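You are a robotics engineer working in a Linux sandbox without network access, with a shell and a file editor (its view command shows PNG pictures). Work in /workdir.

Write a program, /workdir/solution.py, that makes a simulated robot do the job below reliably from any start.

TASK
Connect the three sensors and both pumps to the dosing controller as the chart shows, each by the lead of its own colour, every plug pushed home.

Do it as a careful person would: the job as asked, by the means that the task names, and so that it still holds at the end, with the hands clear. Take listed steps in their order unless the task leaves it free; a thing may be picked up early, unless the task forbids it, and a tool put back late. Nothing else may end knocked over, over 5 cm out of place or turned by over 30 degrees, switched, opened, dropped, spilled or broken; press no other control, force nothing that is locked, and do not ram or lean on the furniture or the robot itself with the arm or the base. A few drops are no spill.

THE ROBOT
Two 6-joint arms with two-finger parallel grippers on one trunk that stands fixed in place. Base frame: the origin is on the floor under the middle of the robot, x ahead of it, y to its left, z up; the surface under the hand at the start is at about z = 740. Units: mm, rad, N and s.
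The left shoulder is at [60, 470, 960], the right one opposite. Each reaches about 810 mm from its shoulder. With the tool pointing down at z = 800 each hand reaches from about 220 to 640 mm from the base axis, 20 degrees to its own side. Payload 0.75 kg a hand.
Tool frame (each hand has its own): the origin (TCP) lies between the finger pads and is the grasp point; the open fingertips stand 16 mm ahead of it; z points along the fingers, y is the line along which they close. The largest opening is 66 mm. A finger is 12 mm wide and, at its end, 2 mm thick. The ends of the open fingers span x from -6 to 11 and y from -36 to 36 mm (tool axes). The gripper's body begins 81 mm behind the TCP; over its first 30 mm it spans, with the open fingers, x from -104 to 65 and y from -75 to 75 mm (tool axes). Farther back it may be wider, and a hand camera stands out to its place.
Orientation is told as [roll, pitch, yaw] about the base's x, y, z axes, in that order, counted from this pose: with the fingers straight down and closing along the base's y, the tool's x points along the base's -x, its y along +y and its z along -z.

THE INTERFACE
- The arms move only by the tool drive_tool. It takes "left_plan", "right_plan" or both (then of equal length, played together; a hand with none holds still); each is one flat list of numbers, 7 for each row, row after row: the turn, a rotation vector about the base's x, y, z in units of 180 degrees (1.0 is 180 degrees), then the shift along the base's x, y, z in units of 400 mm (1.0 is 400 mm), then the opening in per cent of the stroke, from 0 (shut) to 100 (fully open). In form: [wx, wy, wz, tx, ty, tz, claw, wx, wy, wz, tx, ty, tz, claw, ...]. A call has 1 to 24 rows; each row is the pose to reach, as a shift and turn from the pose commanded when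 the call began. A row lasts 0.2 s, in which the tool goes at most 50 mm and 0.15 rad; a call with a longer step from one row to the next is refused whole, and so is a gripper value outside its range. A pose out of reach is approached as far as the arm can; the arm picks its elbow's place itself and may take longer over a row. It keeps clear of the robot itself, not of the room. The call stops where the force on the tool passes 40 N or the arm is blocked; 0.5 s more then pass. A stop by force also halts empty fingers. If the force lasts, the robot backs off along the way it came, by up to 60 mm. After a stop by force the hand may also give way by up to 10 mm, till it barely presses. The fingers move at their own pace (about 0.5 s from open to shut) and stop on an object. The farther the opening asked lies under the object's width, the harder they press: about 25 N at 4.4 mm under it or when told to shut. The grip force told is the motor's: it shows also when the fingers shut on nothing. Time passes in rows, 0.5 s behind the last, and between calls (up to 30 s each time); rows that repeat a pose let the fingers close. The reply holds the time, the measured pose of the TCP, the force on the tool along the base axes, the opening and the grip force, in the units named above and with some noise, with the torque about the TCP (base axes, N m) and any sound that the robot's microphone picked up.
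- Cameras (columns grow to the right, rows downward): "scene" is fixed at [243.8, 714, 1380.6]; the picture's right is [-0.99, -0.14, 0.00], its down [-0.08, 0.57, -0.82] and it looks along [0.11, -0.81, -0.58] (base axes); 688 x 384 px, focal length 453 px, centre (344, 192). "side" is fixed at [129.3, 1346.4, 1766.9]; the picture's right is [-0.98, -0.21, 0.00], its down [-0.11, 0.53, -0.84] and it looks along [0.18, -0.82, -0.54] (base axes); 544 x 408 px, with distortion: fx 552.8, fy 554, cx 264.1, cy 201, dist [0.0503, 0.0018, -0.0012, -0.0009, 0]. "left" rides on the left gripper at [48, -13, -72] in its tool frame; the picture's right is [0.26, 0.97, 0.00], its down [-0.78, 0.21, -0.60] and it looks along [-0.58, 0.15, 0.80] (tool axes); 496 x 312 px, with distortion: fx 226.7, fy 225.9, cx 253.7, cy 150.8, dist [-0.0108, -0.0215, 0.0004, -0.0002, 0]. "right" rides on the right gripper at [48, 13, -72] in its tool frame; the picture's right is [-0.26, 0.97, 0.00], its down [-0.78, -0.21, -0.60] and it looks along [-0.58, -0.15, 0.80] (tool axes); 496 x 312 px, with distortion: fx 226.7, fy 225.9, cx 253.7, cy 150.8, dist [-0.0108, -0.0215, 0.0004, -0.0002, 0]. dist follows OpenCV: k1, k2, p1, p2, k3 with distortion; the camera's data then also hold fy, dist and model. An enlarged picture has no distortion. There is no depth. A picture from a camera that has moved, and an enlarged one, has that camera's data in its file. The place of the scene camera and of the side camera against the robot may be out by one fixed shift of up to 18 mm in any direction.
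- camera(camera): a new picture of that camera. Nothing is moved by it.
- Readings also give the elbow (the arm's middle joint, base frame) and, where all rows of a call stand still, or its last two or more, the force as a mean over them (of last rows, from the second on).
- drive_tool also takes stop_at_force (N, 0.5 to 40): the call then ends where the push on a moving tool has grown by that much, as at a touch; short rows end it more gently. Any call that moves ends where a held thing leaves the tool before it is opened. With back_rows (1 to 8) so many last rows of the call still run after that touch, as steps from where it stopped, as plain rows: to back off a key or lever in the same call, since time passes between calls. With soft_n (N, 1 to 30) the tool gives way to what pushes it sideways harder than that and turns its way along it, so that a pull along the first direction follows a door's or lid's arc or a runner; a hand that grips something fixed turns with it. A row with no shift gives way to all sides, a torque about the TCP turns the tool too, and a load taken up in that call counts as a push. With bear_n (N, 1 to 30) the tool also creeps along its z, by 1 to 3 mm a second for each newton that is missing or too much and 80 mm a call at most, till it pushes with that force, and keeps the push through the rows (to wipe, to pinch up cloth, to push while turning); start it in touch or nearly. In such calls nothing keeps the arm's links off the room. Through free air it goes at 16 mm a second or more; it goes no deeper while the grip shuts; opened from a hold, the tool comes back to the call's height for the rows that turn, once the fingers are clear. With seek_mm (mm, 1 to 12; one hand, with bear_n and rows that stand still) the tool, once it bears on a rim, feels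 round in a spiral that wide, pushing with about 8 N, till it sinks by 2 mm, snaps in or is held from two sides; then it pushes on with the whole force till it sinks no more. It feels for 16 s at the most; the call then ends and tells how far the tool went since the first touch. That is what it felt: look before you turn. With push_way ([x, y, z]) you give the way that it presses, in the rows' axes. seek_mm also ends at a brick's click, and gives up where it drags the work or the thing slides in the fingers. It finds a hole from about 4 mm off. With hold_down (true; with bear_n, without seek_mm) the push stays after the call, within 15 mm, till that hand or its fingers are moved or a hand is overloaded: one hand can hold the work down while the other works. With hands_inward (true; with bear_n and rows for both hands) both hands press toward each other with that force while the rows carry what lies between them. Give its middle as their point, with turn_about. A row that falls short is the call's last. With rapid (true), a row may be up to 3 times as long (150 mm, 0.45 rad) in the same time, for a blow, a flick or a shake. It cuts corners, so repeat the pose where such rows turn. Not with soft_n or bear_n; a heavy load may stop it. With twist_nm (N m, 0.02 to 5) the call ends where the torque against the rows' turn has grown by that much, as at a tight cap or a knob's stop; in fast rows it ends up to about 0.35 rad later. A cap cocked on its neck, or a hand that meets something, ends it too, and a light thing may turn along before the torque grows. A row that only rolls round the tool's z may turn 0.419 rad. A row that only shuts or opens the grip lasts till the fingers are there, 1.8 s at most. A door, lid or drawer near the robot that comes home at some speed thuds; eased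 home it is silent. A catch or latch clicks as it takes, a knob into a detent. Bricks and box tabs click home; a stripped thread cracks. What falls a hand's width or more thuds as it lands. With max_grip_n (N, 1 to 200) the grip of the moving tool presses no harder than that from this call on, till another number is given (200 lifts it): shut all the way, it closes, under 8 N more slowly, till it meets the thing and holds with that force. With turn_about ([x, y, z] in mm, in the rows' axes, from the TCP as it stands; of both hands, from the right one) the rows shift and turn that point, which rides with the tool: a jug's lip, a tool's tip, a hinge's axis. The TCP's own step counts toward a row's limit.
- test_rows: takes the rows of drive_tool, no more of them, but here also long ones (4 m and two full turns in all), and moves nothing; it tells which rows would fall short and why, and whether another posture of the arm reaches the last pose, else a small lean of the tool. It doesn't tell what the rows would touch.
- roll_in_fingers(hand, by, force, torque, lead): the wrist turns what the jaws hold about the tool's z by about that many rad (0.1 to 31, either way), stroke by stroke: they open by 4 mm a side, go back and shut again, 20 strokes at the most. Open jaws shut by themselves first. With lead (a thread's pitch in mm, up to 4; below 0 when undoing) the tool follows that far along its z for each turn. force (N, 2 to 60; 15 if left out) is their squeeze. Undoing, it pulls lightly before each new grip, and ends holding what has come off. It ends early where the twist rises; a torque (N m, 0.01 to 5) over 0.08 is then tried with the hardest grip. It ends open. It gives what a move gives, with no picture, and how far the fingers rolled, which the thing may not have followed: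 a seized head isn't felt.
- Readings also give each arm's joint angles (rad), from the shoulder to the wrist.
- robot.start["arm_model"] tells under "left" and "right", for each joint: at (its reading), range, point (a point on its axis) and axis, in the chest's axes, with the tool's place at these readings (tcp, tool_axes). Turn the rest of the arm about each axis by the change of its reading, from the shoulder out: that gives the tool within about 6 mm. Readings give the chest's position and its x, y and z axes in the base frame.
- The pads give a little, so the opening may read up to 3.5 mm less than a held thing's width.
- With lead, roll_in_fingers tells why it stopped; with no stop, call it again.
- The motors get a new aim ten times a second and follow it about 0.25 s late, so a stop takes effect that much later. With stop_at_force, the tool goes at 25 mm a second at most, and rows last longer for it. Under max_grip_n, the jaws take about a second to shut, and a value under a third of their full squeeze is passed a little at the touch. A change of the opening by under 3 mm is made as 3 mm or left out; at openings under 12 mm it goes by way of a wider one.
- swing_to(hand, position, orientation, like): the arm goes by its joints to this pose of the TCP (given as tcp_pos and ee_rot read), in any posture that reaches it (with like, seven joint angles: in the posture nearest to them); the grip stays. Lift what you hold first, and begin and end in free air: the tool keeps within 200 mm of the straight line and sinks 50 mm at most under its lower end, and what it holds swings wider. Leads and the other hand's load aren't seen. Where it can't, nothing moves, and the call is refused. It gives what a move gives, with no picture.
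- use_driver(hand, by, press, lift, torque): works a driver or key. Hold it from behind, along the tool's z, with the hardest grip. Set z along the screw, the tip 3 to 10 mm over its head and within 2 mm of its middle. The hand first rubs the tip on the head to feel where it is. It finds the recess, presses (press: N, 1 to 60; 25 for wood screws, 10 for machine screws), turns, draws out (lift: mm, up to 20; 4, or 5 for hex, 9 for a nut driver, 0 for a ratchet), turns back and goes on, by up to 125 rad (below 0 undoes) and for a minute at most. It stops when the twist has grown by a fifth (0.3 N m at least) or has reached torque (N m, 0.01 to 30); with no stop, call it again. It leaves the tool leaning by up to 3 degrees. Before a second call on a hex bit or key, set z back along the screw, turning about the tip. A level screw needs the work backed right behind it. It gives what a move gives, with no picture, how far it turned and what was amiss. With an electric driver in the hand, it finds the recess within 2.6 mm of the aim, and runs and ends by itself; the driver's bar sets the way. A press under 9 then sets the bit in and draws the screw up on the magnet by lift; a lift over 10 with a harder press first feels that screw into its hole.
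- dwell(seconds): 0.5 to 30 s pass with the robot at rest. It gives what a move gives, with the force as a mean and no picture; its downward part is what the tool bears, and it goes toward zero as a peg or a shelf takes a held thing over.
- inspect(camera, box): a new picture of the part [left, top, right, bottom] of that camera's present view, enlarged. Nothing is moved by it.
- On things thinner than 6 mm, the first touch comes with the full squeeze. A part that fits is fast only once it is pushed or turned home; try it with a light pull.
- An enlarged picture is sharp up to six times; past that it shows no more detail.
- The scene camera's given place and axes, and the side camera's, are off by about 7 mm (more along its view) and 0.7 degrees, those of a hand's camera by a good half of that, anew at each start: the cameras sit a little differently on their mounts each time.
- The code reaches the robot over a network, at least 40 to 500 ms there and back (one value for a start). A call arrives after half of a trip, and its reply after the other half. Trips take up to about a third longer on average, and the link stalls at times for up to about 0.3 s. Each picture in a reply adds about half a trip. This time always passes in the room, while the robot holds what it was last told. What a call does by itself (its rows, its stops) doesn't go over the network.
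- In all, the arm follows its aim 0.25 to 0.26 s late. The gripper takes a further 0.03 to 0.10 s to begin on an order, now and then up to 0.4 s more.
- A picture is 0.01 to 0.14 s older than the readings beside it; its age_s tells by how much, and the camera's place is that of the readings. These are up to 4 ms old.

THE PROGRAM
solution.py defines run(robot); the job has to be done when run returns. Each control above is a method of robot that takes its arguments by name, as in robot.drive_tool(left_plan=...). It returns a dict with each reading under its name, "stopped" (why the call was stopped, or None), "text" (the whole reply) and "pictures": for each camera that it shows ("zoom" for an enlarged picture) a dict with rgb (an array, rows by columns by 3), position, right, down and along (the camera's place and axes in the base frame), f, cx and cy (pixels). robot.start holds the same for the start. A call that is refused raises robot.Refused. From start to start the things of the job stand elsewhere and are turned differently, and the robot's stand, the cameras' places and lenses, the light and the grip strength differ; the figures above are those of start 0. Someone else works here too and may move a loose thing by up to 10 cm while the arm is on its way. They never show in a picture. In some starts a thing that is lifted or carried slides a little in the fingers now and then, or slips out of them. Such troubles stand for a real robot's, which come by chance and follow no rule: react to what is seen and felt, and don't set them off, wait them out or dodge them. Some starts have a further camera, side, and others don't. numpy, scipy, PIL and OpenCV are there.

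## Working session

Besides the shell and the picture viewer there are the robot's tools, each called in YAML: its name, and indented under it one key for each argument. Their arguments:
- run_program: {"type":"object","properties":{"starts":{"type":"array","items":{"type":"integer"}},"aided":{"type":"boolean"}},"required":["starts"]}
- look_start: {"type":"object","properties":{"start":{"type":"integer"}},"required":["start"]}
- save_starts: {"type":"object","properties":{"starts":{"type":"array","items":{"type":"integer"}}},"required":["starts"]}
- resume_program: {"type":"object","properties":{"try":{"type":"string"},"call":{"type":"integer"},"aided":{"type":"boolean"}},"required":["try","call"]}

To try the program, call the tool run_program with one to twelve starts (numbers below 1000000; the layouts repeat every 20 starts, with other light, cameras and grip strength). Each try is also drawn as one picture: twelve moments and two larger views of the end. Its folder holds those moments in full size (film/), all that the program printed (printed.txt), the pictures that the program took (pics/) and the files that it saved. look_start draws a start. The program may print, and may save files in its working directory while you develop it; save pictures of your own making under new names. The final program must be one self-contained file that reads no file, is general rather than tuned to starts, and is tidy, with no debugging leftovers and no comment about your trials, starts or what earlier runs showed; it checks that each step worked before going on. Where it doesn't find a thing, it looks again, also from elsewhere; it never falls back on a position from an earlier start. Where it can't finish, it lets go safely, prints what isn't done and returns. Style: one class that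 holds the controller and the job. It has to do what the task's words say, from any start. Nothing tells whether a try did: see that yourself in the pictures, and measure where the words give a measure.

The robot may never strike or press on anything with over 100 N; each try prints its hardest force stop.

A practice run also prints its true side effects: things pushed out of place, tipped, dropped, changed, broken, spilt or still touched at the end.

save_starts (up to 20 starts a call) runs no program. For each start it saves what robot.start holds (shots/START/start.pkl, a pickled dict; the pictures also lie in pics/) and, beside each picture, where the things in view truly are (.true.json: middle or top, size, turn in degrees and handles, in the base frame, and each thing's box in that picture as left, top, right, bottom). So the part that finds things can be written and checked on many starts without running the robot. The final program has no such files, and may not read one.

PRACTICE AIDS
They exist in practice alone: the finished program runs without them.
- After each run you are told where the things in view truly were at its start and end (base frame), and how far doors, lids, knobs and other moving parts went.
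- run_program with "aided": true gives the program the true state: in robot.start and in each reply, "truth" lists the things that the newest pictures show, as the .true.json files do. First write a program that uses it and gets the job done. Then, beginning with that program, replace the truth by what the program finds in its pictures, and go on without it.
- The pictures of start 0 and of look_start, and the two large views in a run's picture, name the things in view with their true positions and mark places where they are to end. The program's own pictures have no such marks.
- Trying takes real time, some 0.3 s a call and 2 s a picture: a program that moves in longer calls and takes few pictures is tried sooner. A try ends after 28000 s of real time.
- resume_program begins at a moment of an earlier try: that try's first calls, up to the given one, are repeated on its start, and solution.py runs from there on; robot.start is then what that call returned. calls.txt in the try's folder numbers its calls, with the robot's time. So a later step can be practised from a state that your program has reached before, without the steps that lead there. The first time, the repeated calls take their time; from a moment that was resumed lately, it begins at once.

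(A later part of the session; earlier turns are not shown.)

```bash
cd /workdir; cat src/a_head.py
```

```text
"""Connects the three sensors and both pumps to the dosing controller.

The hand cameras are the only eyes.  The row of coloured socket rings serves to find the
devices and to calibrate each arm; plugs are found, on the table and between the fingers, by
fitting their outline.  Poses are 4 x 4 matrices in the base frame; units are mm, rad and N.
"""
import itertools
from collections import Counter
from types import SimpleNamespace as Record

import cv2
import numpy as np

DEG = np.pi / 180
X, Y, Z = np.eye(3)
TABLE = 740.0

# The leads, by the chart: hue, the device that each one serves, and the length of its pins.
HUE = {"blue": 222, "yellow": 46, "green": 139, "purple": 269, "red": 3}
DEVICE = {"blue": "pH sensor", "yellow": "REDOX sensor", "green": "TEMP sensor",
          "purple": "ENZYME pump", "red": "ACID pump"}
PIN = {"blue": 14.0, "yellow": 14.0, "green": 14.0, "purple": 10.0, "red": 10.0}

# The sockets in the frame of their row (x into the devices, y to the left along the row).
SOCKETS = {("blue", "device"): 315.0, ("yellow", "device"): 252.0, ("green", "device"): 189.0,
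           ("blue", "controller"): 90.0, ("yellow", "controller"): 45.0,
           ("green", "controller"): 0.0, ("purple", "controller"): -60.0,
           ("red", "controller"): -110.0, ("purple", "device"): -220.0, ("red", "device"): -315.0}
SOCKET_HEIGHT = 45.0
DEVICE_TOP, ROW_HALF_LENGTH = 80.0, 375.0
CHART_BEHIND, CHART_TOP = 100.0, 230.0
RING_RADIUS, RING_OUTER = 10.2, 12.3

# A plug in its own frame (x toward the pin, origin in the middle of its square body).
HALF_LENGTH, HALF_WIDTH, ROUNDING, BOOT = 14.0, 6.97, 2.95, 10.2
CORD_LENGTH = 460.0
GAP_ALLOWED = 0.9
NARROWEST_GRIP, WIDEST_GRIP = 11.0, 16.3

# The hand in the tool frame.
FINGERS_DOWN = np.diag([-1.0, 1.0, -1.0, 1.0])
STROKE = 66.0
TIP_CORNER = (8.6, 15.5)
WRIST, FULL_STRETCH = 200.0, 603.0
JOINTS = [0, 1, 3, 4, 5, 6]
SIDE = {"left": 1, "right": -1}

# The robot's stand and the feet of its arms, and the distance that the robot keeps from them.
STAND_FRONT, STAND_TOP, KEEP_OFF = 170.0, 820.0, 9.0
FOOT, FOOT_RADIUS, FOOT_TOP = (60.0, 470.0), 100.0, 884.0


# ---------------------------------------------------------------- geometry

def rotation(vector):
    return cv2.Rodrigues(np.asarray(vector, float).reshape(3, 1))[0]


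def rotation_vector(matrix):
    skew = np.array([matrix[2, 1] - matrix[1, 2], matrix[0, 2] - matrix[2, 0],
                     matrix[1, 0] - matrix[0, 1]]) / 2
    sine = np.linalg.norm(skew)
    return skew * np.arctan2(sine, (np.trace(matrix) - 1) / 2) / max(sine, 1e-12)


def pose(position=(0, 0, 0), roll=0.0, pitch=0.0, yaw=0.0):
    result = np.eye(4)
    result[:3, :3] = rotation(Z * yaw) @ rotation(Y * pitch) @ rotation(X * roll)
    result[:3, 3] = position
    return result


def inverse(frame):
    return np.linalg.inv(frame)


def carried(frame, points):
    return np.asarray(points, float) @ frame[:3, :3].T + frame[:3, 3]


def nudged(frame, change):
    """The frame shifted, and turned about its own origin, by six numbers in the outer axes."""
    result = frame.copy()
    result[:3, 3] += change[:3]
    result[:3, :3] = rotation(change[3:]) @ frame[:3, :3]
    return result


def change_between(start, end):
    return np.r_[end[:3, 3] - start[:3, 3], rotation_vector(end[:3, :3] @ start[:3, :3].T)]


def raised(frame, height):
    return pose(Z * height) @ frame


def heading(frame):
    return np.arctan2(frame[1, 0], frame[0, 0])


def wrapped(angle):
    return (angle + np.pi) % (2 * np.pi) - np.pi


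def angle_about(axis, start, end):
    return np.arctan2(np.linalg.det([axis, start, end]), start @ end - (axis @ start) * (axis @ end))


def grid(xs, ys, zs):
    return np.array(list(itertools.product(xs, ys, zs)), float)


def cheapest(choices):
    return min(choices, key=lambda choice: choice[0])


def forward(arm, joints):
    """The tool's pose at these joint angles."""
    chain = np.eye(4)
    for axis, point, turn in zip(arm.axes, arm.points, joints - arm.at):
        link = np.eye(4)
        link[:3, :3] = rotation(axis * turn)
        link[:3, 3] = point - link[:3, :3] @ point
        chain = chain @ link
    return chain @ arm.home


def backward(arm, tool):
    """The joint angles for a pose, in the arm's starting posture; None if out of reach."""
    axes, (_, shoulder, elbow, _, wrist, _) = arm.axes, arm.points
    moved = tool @ inverse(arm.home)
    upper, fore, goal = elbow - shoulder, wrist - elbow, carried(moved, wrist) - shoulder
    cosine = (goal @ goal - upper @ upper - fore @ fore) / (2 * np.sqrt((upper @ upper) * (fore @ fore)))
    if abs(cosine) > 1:
        return None
    turns = np.zeros(6)
    turns[0] = angle_about(axes[0], wrist - shoulder, goal)
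    bend = angle_about(axes[2], upper, fore)
    turns[2] = np.sign(bend) * np.arccos(cosine) - bend
    swing, fold = rotation(axes[0] * turns[0]), rotation(axes[2] * turns[2])
    turns[1] = angle_about(axes[1], upper + fold @ fore, swing.T @ goal)
    rest = (swing @ rotation(axes[1] * turns[1]) @ fold).T @ moved[:3, :3]
    aim = rest @ axes[5]
    bend = angle_about(axes[4], axes[3], axes[5])
    turns[4] = np.sign(bend) * np.arccos(np.clip(aim @ axes[3], -1, 1)) - bend
    nod = rotation(axes[4] * turns[4])
    turns[3] = angle_about(axes[3], nod @ axes[5], aim)
    turns[5] = angle_about(axes[5], axes[4], (rotation(axes[3] * turns[3]) @ nod).T @ rest @ axes[4])
    return wrapped(arm.at + turns)


def hand(position=(0, 0, 0), lean=0.0, tilt=0.0, yaw=0.0):
    """A tool pose with the fingers down, tilted forward, leant sideways and turned (degrees)."""
    return pose(position, roll=lean * DEG, yaw=yaw * DEG) @ pose(pitch=-tilt * DEG) @ FINGERS_DOWN


def grip_on_plug(lean, tilt, shift):
    """The tool's pose in a lying plug's frame, with the fingertips just over the table."""
    sine, cosine = np.sin(tilt * DEG), np.cos(tilt * DEG)
    height = 16 * cosine + max(8.6 * sine, -4 * sine) + (11 * abs(np.sin(lean * DEG)) - 6) / np.cos(lean * DEG)
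    return pose(roll=lean * DEG) @ hand((shift - 2.5 + 2.5 * cosine - 10 * sine, 0, height), tilt=tilt)


def askew(width):
    """By how much a plug's body is rolled out of square with fingers that are this far apart."""
    return np.interp(width, (13.2, 15.2, 15.9), (0, 24, 45)) * DEG


def squeezed(plug, width):
    """How a plug sits, in the tool frame, once the fingers have closed on it to this width."""
    axis = plug[:3, 0] * [1, 0, 1] / np.hypot(plug[0, 0], plug[2, 0])
    held = pose(plug[:3, 3] * [1, 0, 1])
    held[:3, :3] = np.c_[axis, Y, np.cross(axis, Y)]
    return held @ pose(roll=-np.copysign(askew(width), plug[1, 2]))


def hand_points(opening):
    """Points on the surface of the hand, each with the distance that it has to keep from things."""
    fingers = [(x, side * (opening / 2 + np.interp(z, (-81, -45, 15), (34, 26, 2))), z, np.interp(z, (-45, 0), (3, 0)))
               for z in range(15, -76, -9) for side in (1, -1)
               for x in (-5 - 0.22 * (15 - z), 9 + 0.19 * (15 - z))]
    body = np.vstack([grid((-28, 0, 28), np.linspace(-70, 70, 11), (-81, -105)),
                      grid(np.linspace(-104, -48, 5), (-25, 0, 25), (-97, -130)),
                      grid((40, 63), (-15, 15), (-73, -95)),
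                      grid((-40, 40), (-40, 40), (-130, -165, -200))])
    return np.vstack([fingers, np.c_[body, np.full(len(body), 5.0)]])


def stand_gap(points):
    """How far points lie from the robot's stand and the feet of its arms."""
    x, y, z = points.T
    return np.minimum(np.maximum(x - STAND_FRONT, z - STAND_TOP),
                      np.maximum(np.hypot(x - FOOT[0], np.abs(y) - FOOT[1]) - FOOT_RADIUS, z - FOOT_TOP))


def jacobian(function, values, step=1e-5):
    """How the pose that the function gives changes with each of the values."""
    here = function(values)
    return np.array([change_between(here, function(values + d)) / step
                     for d in np.eye(len(values)) * step]).T


# ---------------------------------------------------------------- pictures

def white_of(rgb):
    pixels = rgb.reshape(-1, 3)[::7].astype(float)
    bright = pixels.max(1)
    grey = bright - pixels.min(1) < 0.3 * bright
    return np.median(pixels[grey & (bright >= np.percentile(bright[grey], 55))], 0)


def tint(image, colour):
    """How much of the colour each white-balanced pixel has, and whether it is of that hue."""
    a = image[..., 0] - (image[..., 1] + image[..., 2]) / 2
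    b = 0.866 * (image[..., 1] - image[..., 2])
    cosine, sine = np.cos(HUE[colour] * DEG), np.sin(HUE[colour] * DEG)
    amount = a * cosine + b * sine
    return amount, (np.abs(b * cosine - a * sine) < 0.36 * amount) & (amount > 0.05)


def coloured(image, colour, saturation=0.27):
    amount, of_hue = tint(image, colour)
    return of_hue & (amount > saturation * image.max(-1))


def project(view, points):
    local = (np.asarray(points, float) - view.camera[:3, 3]) @ view.camera[:3, :3]
    return view.centre + view.f * local[..., :2] / np.maximum(local[..., 2:], 1.0)


def rays(view, pixels):
    """Directions through the pixels, scaled to unit depth."""
    flat = (np.asarray(pixels, float) - view.centre) / view.f
    return flat @ view.camera[:3, :2].T + view.camera[:3, 2]


def scale_at(view, point):
    """Pixels to a millimetre."""
    return view.f / max((point - view.camera[:3, 3]) @ view.camera[:3, 2], 1.0)


def in_picture(view, pixels, margin=2):
    size = np.array(view.image.shape[1::-1])
    return np.all((pixels >= margin) & (pixels < size - 1 - margin), axis=-1)


def sampled(image, pixels):
    pixels = np.clip(pixels, -1e4, 1e4).astype(np.float32)
    return cv2.remap(image, pixels[..., 0], pixels[..., 1], cv2.INTER_LINEAR,
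                     borderMode=cv2.BORDER_REPLICATE)


def edge_slopes(view, points, normals, pivot):
    """How far points move along their picture normals as they are shifted or turned about a pivot."""
    offsets = points - view.camera[:3, 3]
    depth = (offsets @ view.camera[:3, 2])[:, None]
    across = normals @ view.camera[:3, :2].T
    slope = view.f / depth * (across - (across * offsets).sum(1, keepdims=True) / depth * view.camera[:3, 2])
    return np.c_[slope, np.cross(points - pivot, slope)]


def robust_step(slopes, errors, information, drift, tolerance, noise):
    """The change that best explains the errors, given a prior; far outliers count for little."""
    step = np.zeros(len(drift))
    for width in np.array([4, 2, 1, 1]) * tolerance:
        weights = 1 / (1 + ((errors - slopes @ step) / width) ** 2) ** 2 / noise ** 2
        total = slopes.T @ (slopes * weights[:, None]) + information
        step = np.linalg.solve(total, slopes.T @ (weights * errors) - information @ drift)
    return step, total


def whole_rings(view):
    """Coloured rings with a dark middle, as (colour, pixel, place judged from the size)."""
    found = []
    for colour in HUE:
        mask = coloured(view.image, colour, 0.25).astype(np.uint8)
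        contours, tree = cv2.findContours(mask, cv2.RETR_CCOMP, cv2.CHAIN_APPROX_NONE)
        for index, hole in enumerate(contours):
            if tree[0, index, 3] < 0 or len(hole) < 10:
                continue
            rim = contours[tree[0, index, 3]]
            area = cv2.contourArea(rim)
            pixel, diameters, _ = cv2.fitEllipse(rim)
            if (min(diameters) < 7 or not 0.15 < cv2.contourArea(hole) / area < 0.8
                    or abs(np.pi * diameters[0] * diameters[1] / 4 / area - 1) > 0.06
                    or sampled(view.image, np.array([[pixel]])).mean() > 0.6):
                continue
            depth = 2 * RING_OUTER * view.f / max(diameters)
            found.append((colour, np.array(pixel), view.camera[:3, 3] + rays(view, pixel) * depth))
    return found


def ring_arcs(view, colour, socket, reach):
    """Where the middle of a ring's band is seen: (points of the ring, picture normals, pixels)."""
    angles = np.linspace(0, 2 * np.pi, 48, endpoint=False)
    spokes = np.c_[0 * angles, np.cos(angles), np.sin(angles)]
    step = 0.125
    radii = RING_RADIUS + np.arange(-reach - 3, reach + 3, step)
    pixels = project(view, carried(socket, spokes[:, None] * radii[None, :, None]))
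    profiles = sampled(view.image, pixels)
    amounts, good = tint(profiles, colour)[0], coloured(profiles, colour, 0.2)
    near = np.abs(radii - RING_RADIUS) < reach
    hits = []
    for spoke, amount, usable in zip(spokes, amounts, good & near & in_picture(view, pixels).all(1)[:, None]):
        if not usable.any():
            continue
        peak = np.argmax(amount * usable)
        low = np.nonzero(amount < amount[peak] / 2)[0]
        if not (low < peak).any() or not (low > peak).any():
            continue
        first, last = low[low < peak][-1], low[low > peak][0]
        inner = radii[first] + step * (amount[peak] / 2 - amount[first]) / (amount[first + 1] - amount[first])
        outer = radii[last] - step * (amount[peak] / 2 - amount[last]) / (amount[last - 1] - amount[last])
        if 2.6 < outer - inner < 4.4 + 2.5 / scale_at(view, socket[:3, 3]):
            hits.append(np.r_[spoke, (inner + outer) / 2])
    if len(hits) < 6:
        return np.zeros((0, 3)), np.zeros((0, 2)), np.zeros((0, 2))
    spokes, radii = np.array(hits)[:, :3], np.array(hits)[:, 3:]
    points = carried(socket, spokes * RING_RADIUS)
    along = project(view, carried(socket, spokes * RING_RADIUS + 0.1 * np.cross(X, spokes))) - project(view, points)
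    normals = along[:, ::-1] * [1, -1] / np.linalg.norm(along, axis=1, keepdims=True)
    return points, normals, project(view, carried(socket, spokes * radii))


def plug_parts():
    """Surface points of a plug's convex parts: body, boot and the start of the cord."""
    a, b = np.meshgrid(*[np.linspace(0, np.pi / 2, 6)] * 2)
    corner = np.stack([np.cos(a) * np.cos(b), np.sin(a) * np.cos(b), np.sin(b)], -1).reshape(-1, 3)
    corner = (corner - 1) * ROUNDING + [HALF_LENGTH, HALF_WIDTH, HALF_WIDTH]
    angles = np.linspace(0, 2 * np.pi, 24, endpoint=False)

    def circle(behind, radius):
        return np.c_[0 * angles - HALF_LENGTH - behind, radius * np.cos(angles), radius * np.sin(angles)]

    return [np.vstack([corner * signs for signs in grid(*[(1, -1)] * 3)]),
            np.vstack([circle(0, 4.45), circle(BOOT, 2.9)]),
            np.vstack([circle(BOOT, 2.0), circle(BOOT + 8, 2.4)])]


PLUG_PARTS = plug_parts()


def plug_outline(view, plug, count=70):
    """Points on the outline of a plug's body and boot, and their outward picture normals."""
    pixels = [project(view, carried(plug, part)).astype(np.float32) for part in PLUG_PARTS]
    hulls = [cv2.convexHull(p, returnPoints=False)[:, 0] for p in pixels]
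    polygons = [p[hull] for p, hull in zip(pixels, hulls)]
    step = max(cv2.arcLength(polygons[0], True) / count, 0.05)
    points, normals = [], []
    for part in (0, 1):
        corners = PLUG_PARTS[part][hulls[part]]
        sides = np.roll(polygons[part], -1, 0) - polygons[part]
        lengths = np.linalg.norm(sides, axis=1) + 1e-9
        ends = np.cumsum(lengths)
        marks = np.arange(step / 2, ends[-1], step)
        side = np.searchsorted(ends, marks)
        share = (1 - (ends[side] - marks) / lengths[side])[:, None]
        free = np.array([all(cv2.pointPolygonTest(polygons[other], (float(u), float(v)), True) < -step / 2
                             for other in range(3) if other != part)
                         for u, v in polygons[part][side] + sides[side] * share], bool)
        points.append((corners[side] * (1 - share) + np.roll(corners, -1, 0)[side] * share)[free])
        normals.append((sides[side, ::-1] * [1, -1] / lengths[side, None])[free])
    return carried(plug, np.vstack(points)), np.vstack(normals)


def colour_edges(view, colour, pixels, normals, reach):
    """How far along each normal the colour ends, and whether such an edge is there."""
    half = 5
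    offsets = np.arange(-2 * reach - half - 2, 2 * reach + half + 3) / 2
    profiles = sampled(view.image, pixels[:, None] + normals[:, None] * offsets[None, :, None])
    inside = coloured(profiles, colour)
    ends = (inside[:, :-1] & ~inside[:, 1:])[:, half:-half]
    end = np.where(ends, np.abs(offsets[half:-half - 1]), 1e9).argmin(1)
    rows = np.arange(len(pixels))
    window = profiles[rows[:, None], end[:, None] + np.arange(2 * half + 2)]
    contrast = window[:, 0] - window[:, -1]
    axis = contrast - 0.75 * contrast.mean(1, keepdims=True)
    shares = ((window - window[:, -1:]) * axis[:, None]).sum(2) / np.maximum((contrast * axis).sum(1), 1e-6)[:, None]
    found = offsets[end] + (np.clip(shares, 0, 1).sum(1) - 0.5) / 2
    valid = (ends[rows, end] & inside[rows, end] & ~inside[rows, end + 2 * half + 1]
             & in_picture(view, pixels + normals * found[:, None]))
    return found, valid


def sharp_edges(view, colour, pixels, normals, reach):
    """How far along each normal the sharpest edge lies, and whether it has the colour inside it."""
    offsets = np.arange(-2 * reach - 3, 2 * reach + 4) / 2
    lines = pixels[:, None] + normals[:, None] * offsets[None, :, None]
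    along = (normals[:, ::-1] * [1, -1])[:, None]
    profiles = np.mean([sampled(view.image, lines + along * shift) for shift in (-1, 0, 1)], axis=0)
    levels = np.sqrt(profiles)
    change = np.linalg.norm(levels[:, 4:] - levels[:, :-4], axis=2)
    peak = np.argmax(change[:, 1:-1] * np.exp(-0.5 * (offsets[3:-3] / reach) ** 2), axis=1) + 1
    rows = np.arange(len(pixels))
    before, top, after = (change[rows, peak + shift] for shift in (-1, 0, 1))
    found = offsets[peak + 2] + np.clip((after - before) / np.maximum(4 * top - 2 * (before + after), 1e-6), -1, 1) / 2
    edges = pixels + normals * found[:, None]
    inside = coloured(sampled(view.image, (edges - 4 * normals)[None])[0], colour)
    return found, inside & (top > 0.06) & in_picture(view, edges)


def fit_plug(view, colour, guess, spread, fine_edges=sharp_edges):
    """A plug's pose from its outline, and the share of the outline that agrees with it.

    The spread tells how far it may be from the guess, along and about its own axes.
    """
    axes = np.kron(np.eye(2), guess[:3, :3])
    information = axes @ np.diag(np.array(spread, float) ** -2) @ axes.T
    plug = guess
    for reach in (5, 3, 2, 1.2, 0.8, 0.6, 0.4):
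        scale = scale_at(view, plug[:3, 3])
        if not 0.2 < scale < 25:
            return guess, 0.0
        points, normals = plug_outline(view, plug)
        edges = fine_edges if reach < 1.5 and scale > 3 else colour_edges
        errors, valid = edges(view, colour, project(view, points), normals, max(2, int(reach * scale + 1)))
        slopes = edge_slopes(view, points, normals, plug[:3, 3])
        tolerance = max(0.5, reach * scale / 4)
        step, _ = robust_step(slopes[valid], errors[valid], information, change_between(guess, plug),
                              tolerance, 2 * tolerance)
        plug = nudged(plug, step)
    return plug, np.mean(valid & (np.abs(errors - slopes @ step) < max(0.8, 0.2 * scale)))


def outline_match(view, mask, plug, shifts, band=1.8):
    """For each shift of a plug, the share of its outline with colour inside and none outside."""
    points, normals = plug_outline(view, plug, 30)
    pixels = project(view, points[None] + shifts[:, None])
    normals = normals * band * scale_at(view, plug[:3, 3])
    return np.mean(sampled(mask, pixels - normals) * (1 - sampled(mask, pixels + normals)), axis=1)


def right_way_round(view, mask, plug):
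    """From 1, where there is colour behind a plug's body and none before it, to -1 for the reverse."""
    boot, pin = (project(view, carried(plug, np.outer(way * np.arange(19, 30), X))) for way in (-1, 1))
    return np.mean(sampled(mask, boot[None])) - np.mean(sampled(mask, pin[None]))


def plug_near(view, colour, mask, place):
    """The plug that best fits the colour round a place on the table: (score, pose, quality)."""
    def fitted(guess, slack):
        plug, quality = fit_plug(view, colour, guess, (8, 8, 3, slack, slack, 0.3), colour_edges)
        return quality + 0.15 * right_way_round(view, mask, plug) - slack / 2, plug, quality

    guesses = []
    for yaw in np.arange(24) * 15 * DEG:
        shifts = grid((-6, -3, 0, 3, 6), (-2, 0, 2), (0,)) @ rotation(Z * yaw).T
        match = outline_match(view, mask, pose(place, yaw=yaw), shifts)
        guesses.append((match.max(), yaw, place + shifts[match.argmax()]))
    guesses.sort(key=lambda guess: -guess[0])
    opposite = next(g for g in guesses if abs(wrapped(g[1] - guesses[0][1])) > 100 * DEG)
    fits = [fitted(pose(at, yaw=yaw), 0.08) for match, yaw, at in (guesses[0], opposite) if match > 0.35]
    if fits and max(fit[2] for fit in fits) < 0.8 and scale_at(view, place) > 1.2:
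        for _, flat, _ in list(fits):
            sight = (view.camera[:3, 3] - flat[:3, 3]) / (view.camera[2, 3] - flat[2, 3])
            fits += [fitted(pose(flat[:3, 3] + sight * (place[2] + 14 * pitch - flat[2, 3]), roll, pitch, heading(flat)), 0.25)
                     for roll in (0.35, -0.35) for pitch in (0, 0.45)]
    return max(fits, key=lambda fit: fit[0], default=(0, None, 0))


def lying_plugs(view, colour, wanted):
    """The plugs of a colour that lie on the table at places that `wanted` accepts."""
    mask = coloured(view.image, colour, 0.3)
    thickness = cv2.distanceTransform(mask.astype(np.uint8), cv2.DIST_L2, 5)
    rows, columns = np.nonzero((thickness >= cv2.dilate(thickness, np.ones((5, 5)))) & (thickness > 2))
    directions = rays(view, np.c_[columns, rows])
    depths = (TABLE + 7 - view.camera[2, 3]) / np.minimum(directions[:, 2], -0.05)
    places = view.camera[:3, 3] + directions * depths[:, None]
    radii = (thickness[rows, columns] - 0.5) * depths / view.f
    mask, tried, found = mask.astype(np.float32), [], []
    for index in np.argsort(-radii):
        place = places[index]
        if (4.3 < radii[index] < 15 and directions[index, 2] < -0.25 and wanted(place)
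                and all(np.linalg.norm(place - other) > 14 for other in tried)):
            tried.append(place)
    for _, plug, quality in sorted((plug_near(view, colour, mask, place) for place in tried), key=lambda fit: -fit[0]):
        if quality > 0.45 and all(np.linalg.norm(plug[:3, 3] - other.pose[:3, 3]) > 12 for other in found):
            found.append(Record(colour=colour, pose=plug, quality=quality))
    return found


def cord_behind(view, plug):
    """Poses along the cord of a lying plug, 8 mm apart, as far as it can be followed."""
    mask = coloured(view.image, plug.colour).astype(np.float32)
    place = np.r_[carried(plug.pose, -X * (HALF_LENGTH + BOOT))[:2], TABLE + 3]
    course, turns, trail = heading(plug.pose), np.arange(-45, 46, 5) * DEG, []
    for _ in range(40):
        ways = -np.c_[np.cos(course + turns), np.sin(course + turns), 0 * turns]
        pixels = project(view, place + ways[:, None] * np.arange(2, 17, 2)[:, None])
        cover = (sampled(mask, pixels) * in_picture(view, pixels)).mean(1)
        best = np.argmax(cover - 0.1 * np.abs(turns))
        if cover[best] < 0.35:
            break
        course, place = course + turns[best], place + 8 * ways[best]
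        trail.append(pose(place, yaw=course))
    return trail


def cords_in(view):
    """A mask of all that has the colour of a lead."""
    return np.any([coloured(view.image, colour, 0.35) for colour in HUE], axis=0).astype(np.float32)


def room_beside(view, cords, plug):
    """Where the fingers fit best beside a lying plug: (how crowded, shift along it, opening)."""
    own = np.zeros(cords.shape, np.uint8)
    for part in PLUG_PARTS:
        cv2.fillConvexPoly(own, cv2.convexHull(project(view, carried(plug, part)).round().astype(np.int32)), 1)
    own = cv2.dilate(own, np.ones((3, 3)), iterations=int(1 + 0.5 * scale_at(view, plug[:3, 3])))
    sides = np.arange(7.5, 24, 1.5)
    points = grid(np.arange(-18, 19, 1.5), np.r_[-sides, sides], (-4,))
    taken = sampled(cords * (1 - own), project(view, carried(plug, points))[None])[0]
    choices = []
    for shift, opening in itertools.product((0, -3, -6, 3), (28, 24, 21)):
        swept = (np.clip((9 - np.abs(points[:, 0] - shift)) / 3, 0, 1)
                 * np.clip((opening / 2 + 6 - np.abs(points[:, 1])) / 3, 0, 1))
        choices.append((taken @ swept / 25 + abs(shift) / 30 + (28 - opening) / 50, shift, opening))
    return min(choices)


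def fingertip_rays(views):
    """Directions, in the camera's axes, to the corners of both fingertips, which stay dark in all views."""
    dark = np.all([(v.image.max(2) < 0.55) & (np.ptp(v.image, axis=2) < 0.13) for v in views], axis=0)
    dark = cv2.morphologyEx(dark.astype(np.uint8), cv2.MORPH_OPEN,
                            cv2.getStructuringElement(cv2.MORPH_ELLIPSE, (5, 5)))
    labels = cv2.connectedComponents(dark)[1]
    view, corners = views[0], []
    for side, border in ((-1, labels[:, :5]), (1, labels[:, -5:])):
        if not border.any():
            return None
        rows, columns = np.nonzero(labels == np.bincount(border[border > 0]).argmax())
        x, y, z = (rays(view, np.c_[columns, rows]) @ view.tool[:3, :3]).T
        best = np.argmax(np.arctan2(x, z) - 0.5 * side * y / np.hypot(x, z))
        corners.append(np.array([x[best], y[best], z[best]]))
    return corners
```

```bash
cd /workdir; cat src/b_core.py
```

```text
class Wiring:
    """The controller of both arms, and the job."""

    # Unknowns of one arm: joint offsets, joint sag, the camera's shift and turn on its mount.
    ARM_SPREAD = np.r_[np.array([1.2, 1, 1, 2, 2, 2, 0.01, 0.5, 0.5, 0.7, 0.7, 0.01]) * DEG,
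                       [5.0] * 3, [0.4 * DEG] * 3]
    ROW_SPREAD = np.array([100, 100, 1.5, 8 * DEG])
    VIEW_SPREAD = np.r_[[0.8] * 3, [0.2 * DEG] * 3]
    # The joints: half the band in which friction holds them, and their stiffness (N mm / rad).
    FRICTION = np.array([5, 14, 9, 7, 6, 9]) * 1e-3
    STIFFNESS = np.array([270, 450, 410, 80, 140, 36]) * 1e3

    def __init__(self, robot):
        self.robot = robot
        self.reply = robot.start
        self.arms = {name: self.new_arm(name, index) for index, name in enumerate(SIDE)}
        self.unknowns = np.zeros(40)
        self.covariance = np.diag(np.r_[self.ARM_SPREAD, self.ARM_SPREAD, self.ROW_SPREAD] ** 2)
        self.row_found = False
        self.plugged = {}
        self.loose = []
        self.table_views = []
        self.vain_searches = 0
        self.setbacks, self.snags, self.failed_grips = Counter(), Counter(), Counter()

    def new_arm(self, name, index):
        start = self.robot.start
        model, chest = start["arm_model"][name], np.array(start["chest position"])
        axes = np.array(model["axis"], float)[JOINTS]
        lowest, highest = np.array(model["range"])[JOINTS].T
        home = pose(chest + model["tcp"])
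        left, _, right = np.linalg.svd(np.array(model["tool_axes"]).T)
        home[:3, :3] = left @ right
        arm = Record(name=name, side=SIDE[name], slots=slice(18 * index, 18 * index + 18), home=home,
                     at=np.array(model["at"])[JOINTS], middle=(highest + lowest) / 2, travel=(highest - lowest) / 2,
                     points=np.array(model["point"])[JOINTS] + chest,
                     axes=axes / np.linalg.norm(axes, axis=1, keepdims=True),
                     white=white_of(start["pictures"][name]["rgb"]),
                     opening=STROKE, working=True, held=None)
        arm.mount = inverse(self.read_pose(arm)) @ self.camera_pose(start["pictures"][name])
        arm.joints = backward(arm, self.read_pose(arm))
        arm.command = arm.joints.copy()
        arm.lag = np.c_[np.zeros(6), self.FRICTION]
        arm.lag_covariance = np.array([np.diag([0.02, 0.5 * f]) ** 2 for f in self.FRICTION])
        return arm

    # ------------------------------------------------------------ where things truly are

    def read_pose(self, arm):
        return pose(self.reply[arm.name + "_tcp_pos"], *self.reply[arm.name + "_ee_rot"]) @ FINGERS_DOWN

    def width(self, arm):
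        return self.reply[arm.name + "_grip_width"]

    @staticmethod
    def camera_pose(picture):
        camera = pose(picture["position"])
        left, _, right = np.linalg.svd(np.c_[picture["right"], picture["down"], picture["along"]])
        camera[:3, :3] = left @ right
        return camera

    def load(self, arm, joints):
        """The lever of the hand's weight about each joint, in half metres."""
        weight = pose((0, 0, -130))
        return -jacobian(lambda q: forward(arm, q) @ weight, joints)[2] / 500

    def joint_errors(self, arm, load, unknowns):
        own = unknowns[arm.slots]
        return own[:6] + own[6:12] * load

    def true_tool(self, arm, joints=None):
        joints = arm.joints if joints is None else joints
        return forward(arm, joints + self.joint_errors(arm, self.load(arm, joints), self.unknowns))

    def joints_for(self, arm, tool):
        """What the joints read when the tool is truly at this pose."""
        joints = backward(arm, tool)
        if joints is None:
            raise RuntimeError("a pose is out of reach")
        return joints - self.joint_errors(arm, self.load(arm, joints), self.unknowns)

    def true_mount(self, arm, unknowns):
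        return nudged(arm.mount, unknowns[arm.slots][12:])

    def row(self, unknowns=None):
        x, y, z, yaw = (self.unknowns if unknowns is None else unknowns)[36:40]
        return pose((x, y, TABLE + SOCKET_HEIGHT + z), yaw=yaw)

    def socket(self, key):
        return self.row() @ pose(Y * SOCKETS[key])

    def look(self, arm, box=None):
        """A picture from a hand's camera, of the whole view or of a box in it."""
        height, width = self.robot.start["pictures"][arm.name]["rgb"].shape[:2]
        box = [0, 0, width, height] if box is None else box
        picture = self.robot.inspect(camera=arm.name, box=[float(edge) for edge in box])["pictures"]["zoom"]
        joints = backward(arm, self.camera_pose(picture) @ inverse(arm.mount))
        view = Record(arm=arm, image=(picture["rgb"] / arm.white).astype(np.float32), f=picture["f"],
                      centre=np.array([picture["cx"], picture["cy"]]),
                      joints=arm.joints if joints is None else joints)
        self.place_view(view, self.true_tool(arm, view.joints))
        return view

    def place_view(self, view, tool):
        view.tool = tool
        view.camera = tool @ self.true_mount(view.arm, self.unknowns)

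    def look_at(self, arm, point, zoom):
        """An enlarged picture round a point that is given in the tool frame."""
        start = self.robot.start["pictures"][arm.name]
        size = np.array(start["rgb"].shape[1::-1], float)
        lens = Record(camera=self.true_mount(arm, self.unknowns), f=start["f"],
                      centre=np.array([start["cx"], start["cy"]]))
        corner = np.clip(project(lens, point) - size / zoom / 2, 0, size - size / zoom)
        return self.look(arm, np.r_[corner, corner + size / zoom])

    def calibrate_mount(self, arm, views):
        """Finds where the camera sits on the hand from where it sees the open fingertips."""
        corners = fingertip_rays(views)
        if corners is None:
            return False
        width = self.width(arm)
        slopes, errors = [], []
        for side, ray in zip((-1, 1), corners):
            across = np.linalg.svd(ray[None])[2][1:]
            slopes.append(across)
            errors.append(across @ ([TIP_CORNER[0], side * width / 2, TIP_CORNER[1]] - arm.mount[:3, 3]))
        slopes, errors = np.vstack(slopes), np.concatenate(errors)
        shift = np.linalg.lstsq(slopes, errors, rcond=None)[0]
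        if np.abs(slopes @ shift - errors).max() > 1.0 or np.linalg.norm(shift) > 20:
            return False
        slots = np.arange(12, 15) + arm.slots.start
        self.unknowns[slots] = shift
        self.covariance[slots, slots] = 0.7 ** 2
        return True

    def match_rings(self, view):
        """Whole rings in the view, as (socket, pixel); the first time, this also places the row."""
        rings = [ring for ring in whole_rings(view) if abs(ring[2][2] - TABLE - SOCKET_HEIGHT) < 40]

        def matches(row, gate):
            pairs = {}
            for (colour, pixel, place), key in itertools.product(rings, SOCKETS):
                gap = np.linalg.norm(carried(row, Y * SOCKETS[key]) - place)
                if key[0] == colour and gap < pairs.get(key, (gate,))[0]:
                    pairs[key] = (gap, pixel)
            return pairs

        if self.row_found:
            return {key: pixel for key, (_, pixel) in matches(self.row(), 45).items()}
        best = (0, None, {})
        for (colour, _, place), key, yaw in itertools.product(rings, SOCKETS, np.arange(-30, 31, 3) * DEG):
            if key[0] == colour:
                row = pose(place, yaw=yaw) @ pose(-Y * SOCKETS[key])
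                pairs = matches(row, 22)
                score = sum(1 - gap / 44 for gap, _ in pairs.values())
                if score > best[0]:
                    best = (score, row, pairs)
        _, row, pairs = best
        if len(pairs) < 4:
            return {}
        self.unknowns[[36, 37, 39]] = row[0, 3], row[1, 3], heading(row)
        self.row_found = True
        return {key: pixel for key, (_, pixel) in pairs.items()}

    def sight_rings(self, view, rough=False, learn=True):
        """Fits the view to the socket rings in it, and tells how many points of each it saw.

        With learn, the arm's calibration and the place of the row are updated as well.
        """
        centres = self.match_rings(view) if rough else {}
        if not self.row_found or (rough and not centres):
            return {}
        arm, load = view.arm, self.load(view.arm, view.joints)

        def camera_in_row(state):
            tool = forward(arm, view.joints + self.joint_errors(arm, load, state))
            return nudged(inverse(self.row(state)) @ tool @ self.true_mount(arm, state), state[40:])

        prior = np.r_[self.unknowns, np.zeros(6)]
        information = np.diag(np.r_[np.zeros(40), self.VIEW_SPREAD ** -2])
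        information[:40, :40] = np.linalg.inv(self.covariance)
        state, seen, total = prior.copy(), {}, information
        chain = jacobian(camera_in_row, state)
        local = Record(**vars(view))
        for reach in [0, 0] * rough + [4.0, 2.0, 1.2]:
            local.camera = camera_in_row(state)
            if reach:
                sockets = {key: pose(Y * y) for key, y in SOCKETS.items()
                           if in_picture(local, project(local, Y * y), -60) and scale_at(local, Y * y) > 0.7}
                arcs = {key: ring_arcs(local, key[0], socket, reach) for key, socket in sockets.items()}
            else:
                arcs = {key: (np.tile(Y * SOCKETS[key], (2, 1)), np.eye(2), np.tile(pixel, (2, 1)))
                        for key, pixel in centres.items()}
            seen = {key: len(arc[0]) for key, arc in arcs.items() if len(arc[0])}
            if not seen:
                return {}
            points, normals, pixels = (np.vstack(part) for part in zip(*arcs.values()))
            errors = ((pixels - project(local, points)) * normals).sum(1)
            slopes = -edge_slopes(local, points, normals, local.camera[:3, 3]) @ chain
            scale = scale_at(local, points.mean(0))
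            tolerance = max(0.6, reach * scale / 4) if reach else 30.0
            step, total = robust_step(slopes, errors, information, state - prior, tolerance, 0.6 + 0.15 * scale)
            state += step
        if np.median(np.abs(errors - slopes @ step)) > 0.4 + 0.15 * scale:
            return {}
        if learn:
            self.unknowns, self.covariance = state[:40], np.linalg.inv(total)[:40, :40]
        self.place_view(view, self.row() @ camera_in_row(state) @ inverse(self.true_mount(arm, self.unknowns)))
        return seen

    # ------------------------------------------------------------ moving

    def drive(self, arm, path, **options):
        """Sends commanded poses as rows of one call, and keeps track of where the command ends."""
        start = forward(arm, arm.command)
        rows = []
        for tool in path:
            change = change_between(start, tool)
            rows += [*change[3:] / np.pi, *change[:3] / 400, 100 * arm.opening / STROKE]
        self.reply = self.robot.drive_tool(**{arm.name + "_plan": [float(x) for x in rows]}, **options)
        joints = backward(arm, self.read_pose(arm))
        arm.joints = np.array(self.reply[arm.name + "_joint angles"])[JOINTS] if joints is None else joints
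        command = backward(arm, path[-1])
        if self.reply["stopped"] or command is None:
            command = arm.joints + arm.lag[:, 0]
            arm.lag_covariance[:, 0, 0] += 0.02 ** 2
        arm.command = command
        return not self.reply["stopped"]

    @staticmethod
    def path_between(arm, first, last, stride):
        """Poses on a straight line between two postures; the tool turns as the joints would turn it."""
        start, end = forward(arm, first), forward(arm, last)
        count = max(1, int(np.ceil(np.linalg.norm(end[:3, 3] - start[:3, 3]) / stride)))
        while True:
            shares = np.arange(1, count + 1)[:, None] / count
            path = [forward(arm, joints) for joints in first + (last - first) * shares]
            for tool, position in zip(path, start[:3, 3] + (end[:3, 3] - start[:3, 3]) * shares):
                wrist = position - tool[:3, 2] * WRIST - arm.points[1]
                tool[:3, 3] = position - wrist * max(0, 1 - FULL_STRETCH / np.linalg.norm(wrist))
            steps = np.array([change_between(a, b) for a, b in zip([start] + path, path)])
            if np.linalg.norm(steps[:, 3:], axis=1).max() < 0.13 and np.linalg.norm(steps[:, :3], axis=1).max() < 48:
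                return path
            count += 1 + count // 8

    def learn_lag(self, arm, before, asked):
        """Updates, for each joint, the middle and the width of the band in which friction holds it."""
        moved, lag = arm.joints - before, arm.command - arm.joints
        distance = np.linalg.norm(moved)
        for joint in range(6):
            arm.lag_covariance[joint] += np.diag([(0.001 + 0.015 * distance) ** 2, (0.0003 + 0.002 * distance) ** 2])
            slope = np.array([1.0, np.sign(asked[joint])])
            surprise = lag[joint] - slope @ arm.lag[joint]
            if slope[1] and (moved[joint] * slope[1] > 0.003 or surprise * slope[1] > 0):
                spread = arm.lag_covariance[joint] @ slope
                gain = spread / (slope @ spread + 0.001 ** 2)
                arm.lag[joint] += gain * surprise
                arm.lag_covariance[joint] -= np.outer(gain, spread)
        arm.lag[:, 1] = np.clip(arm.lag[:, 1], 0.2 * self.FRICTION, 3 * self.FRICTION)

    def command_for(self, arm, joints, start):
        """The command that brings the joints to these angles against their friction."""
        asked = joints - start
        asked[np.abs(asked) < 0.0007] = 0
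        middle, width = arm.lag.T
        resting = np.clip(arm.command, joints + middle - 0.6 * width, joints + middle + 0.6 * width)
        return np.where(asked == 0, resting, joints + middle + np.sign(asked) * width), asked

    def move(self, arm, tool, stride=35.0, via=()):
        """Takes the tool to a true pose in one go, through free air."""
        before = arm.joints
        postures = [before] + [self.joints_for(arm, waypoint) for waypoint in via]
        command, asked = self.command_for(arm, self.joints_for(arm, tool), postures[-1])
        commands = [arm.command] + [joints + arm.lag[:, 0] for joints in postures[1:]] + [command]
        path = [row for first, last in zip(commands, commands[1:])
                for row in self.path_between(arm, first, last, stride)]
        path.append(path[-1])
        for first in range(0, len(path), 21):
            if not self.drive(arm, path[first:first + 21]):
                raise RuntimeError("the arm was stopped: " + str(self.reply["stopped"]))
        if not via:
            self.learn_lag(arm, before, asked)

    def miss(self, arm, tool):
        return tool[:3, 3] - self.true_tool(arm)[:3, 3]

    def servo(self, arm, tool, tolerance, stride=35.0, tries=4):
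        """Moves to a true pose, and again until the tool is within the tolerance of it."""
        for _ in range(tries):
            self.move(arm, tool, stride)
            if np.linalg.norm(self.miss(arm, tool)) < tolerance:
                break

    def set_opening(self, arm, opening):
        arm.opening = opening
        self.drive(arm, [forward(arm, arm.command)] * 3)
        return self.width(arm)
```

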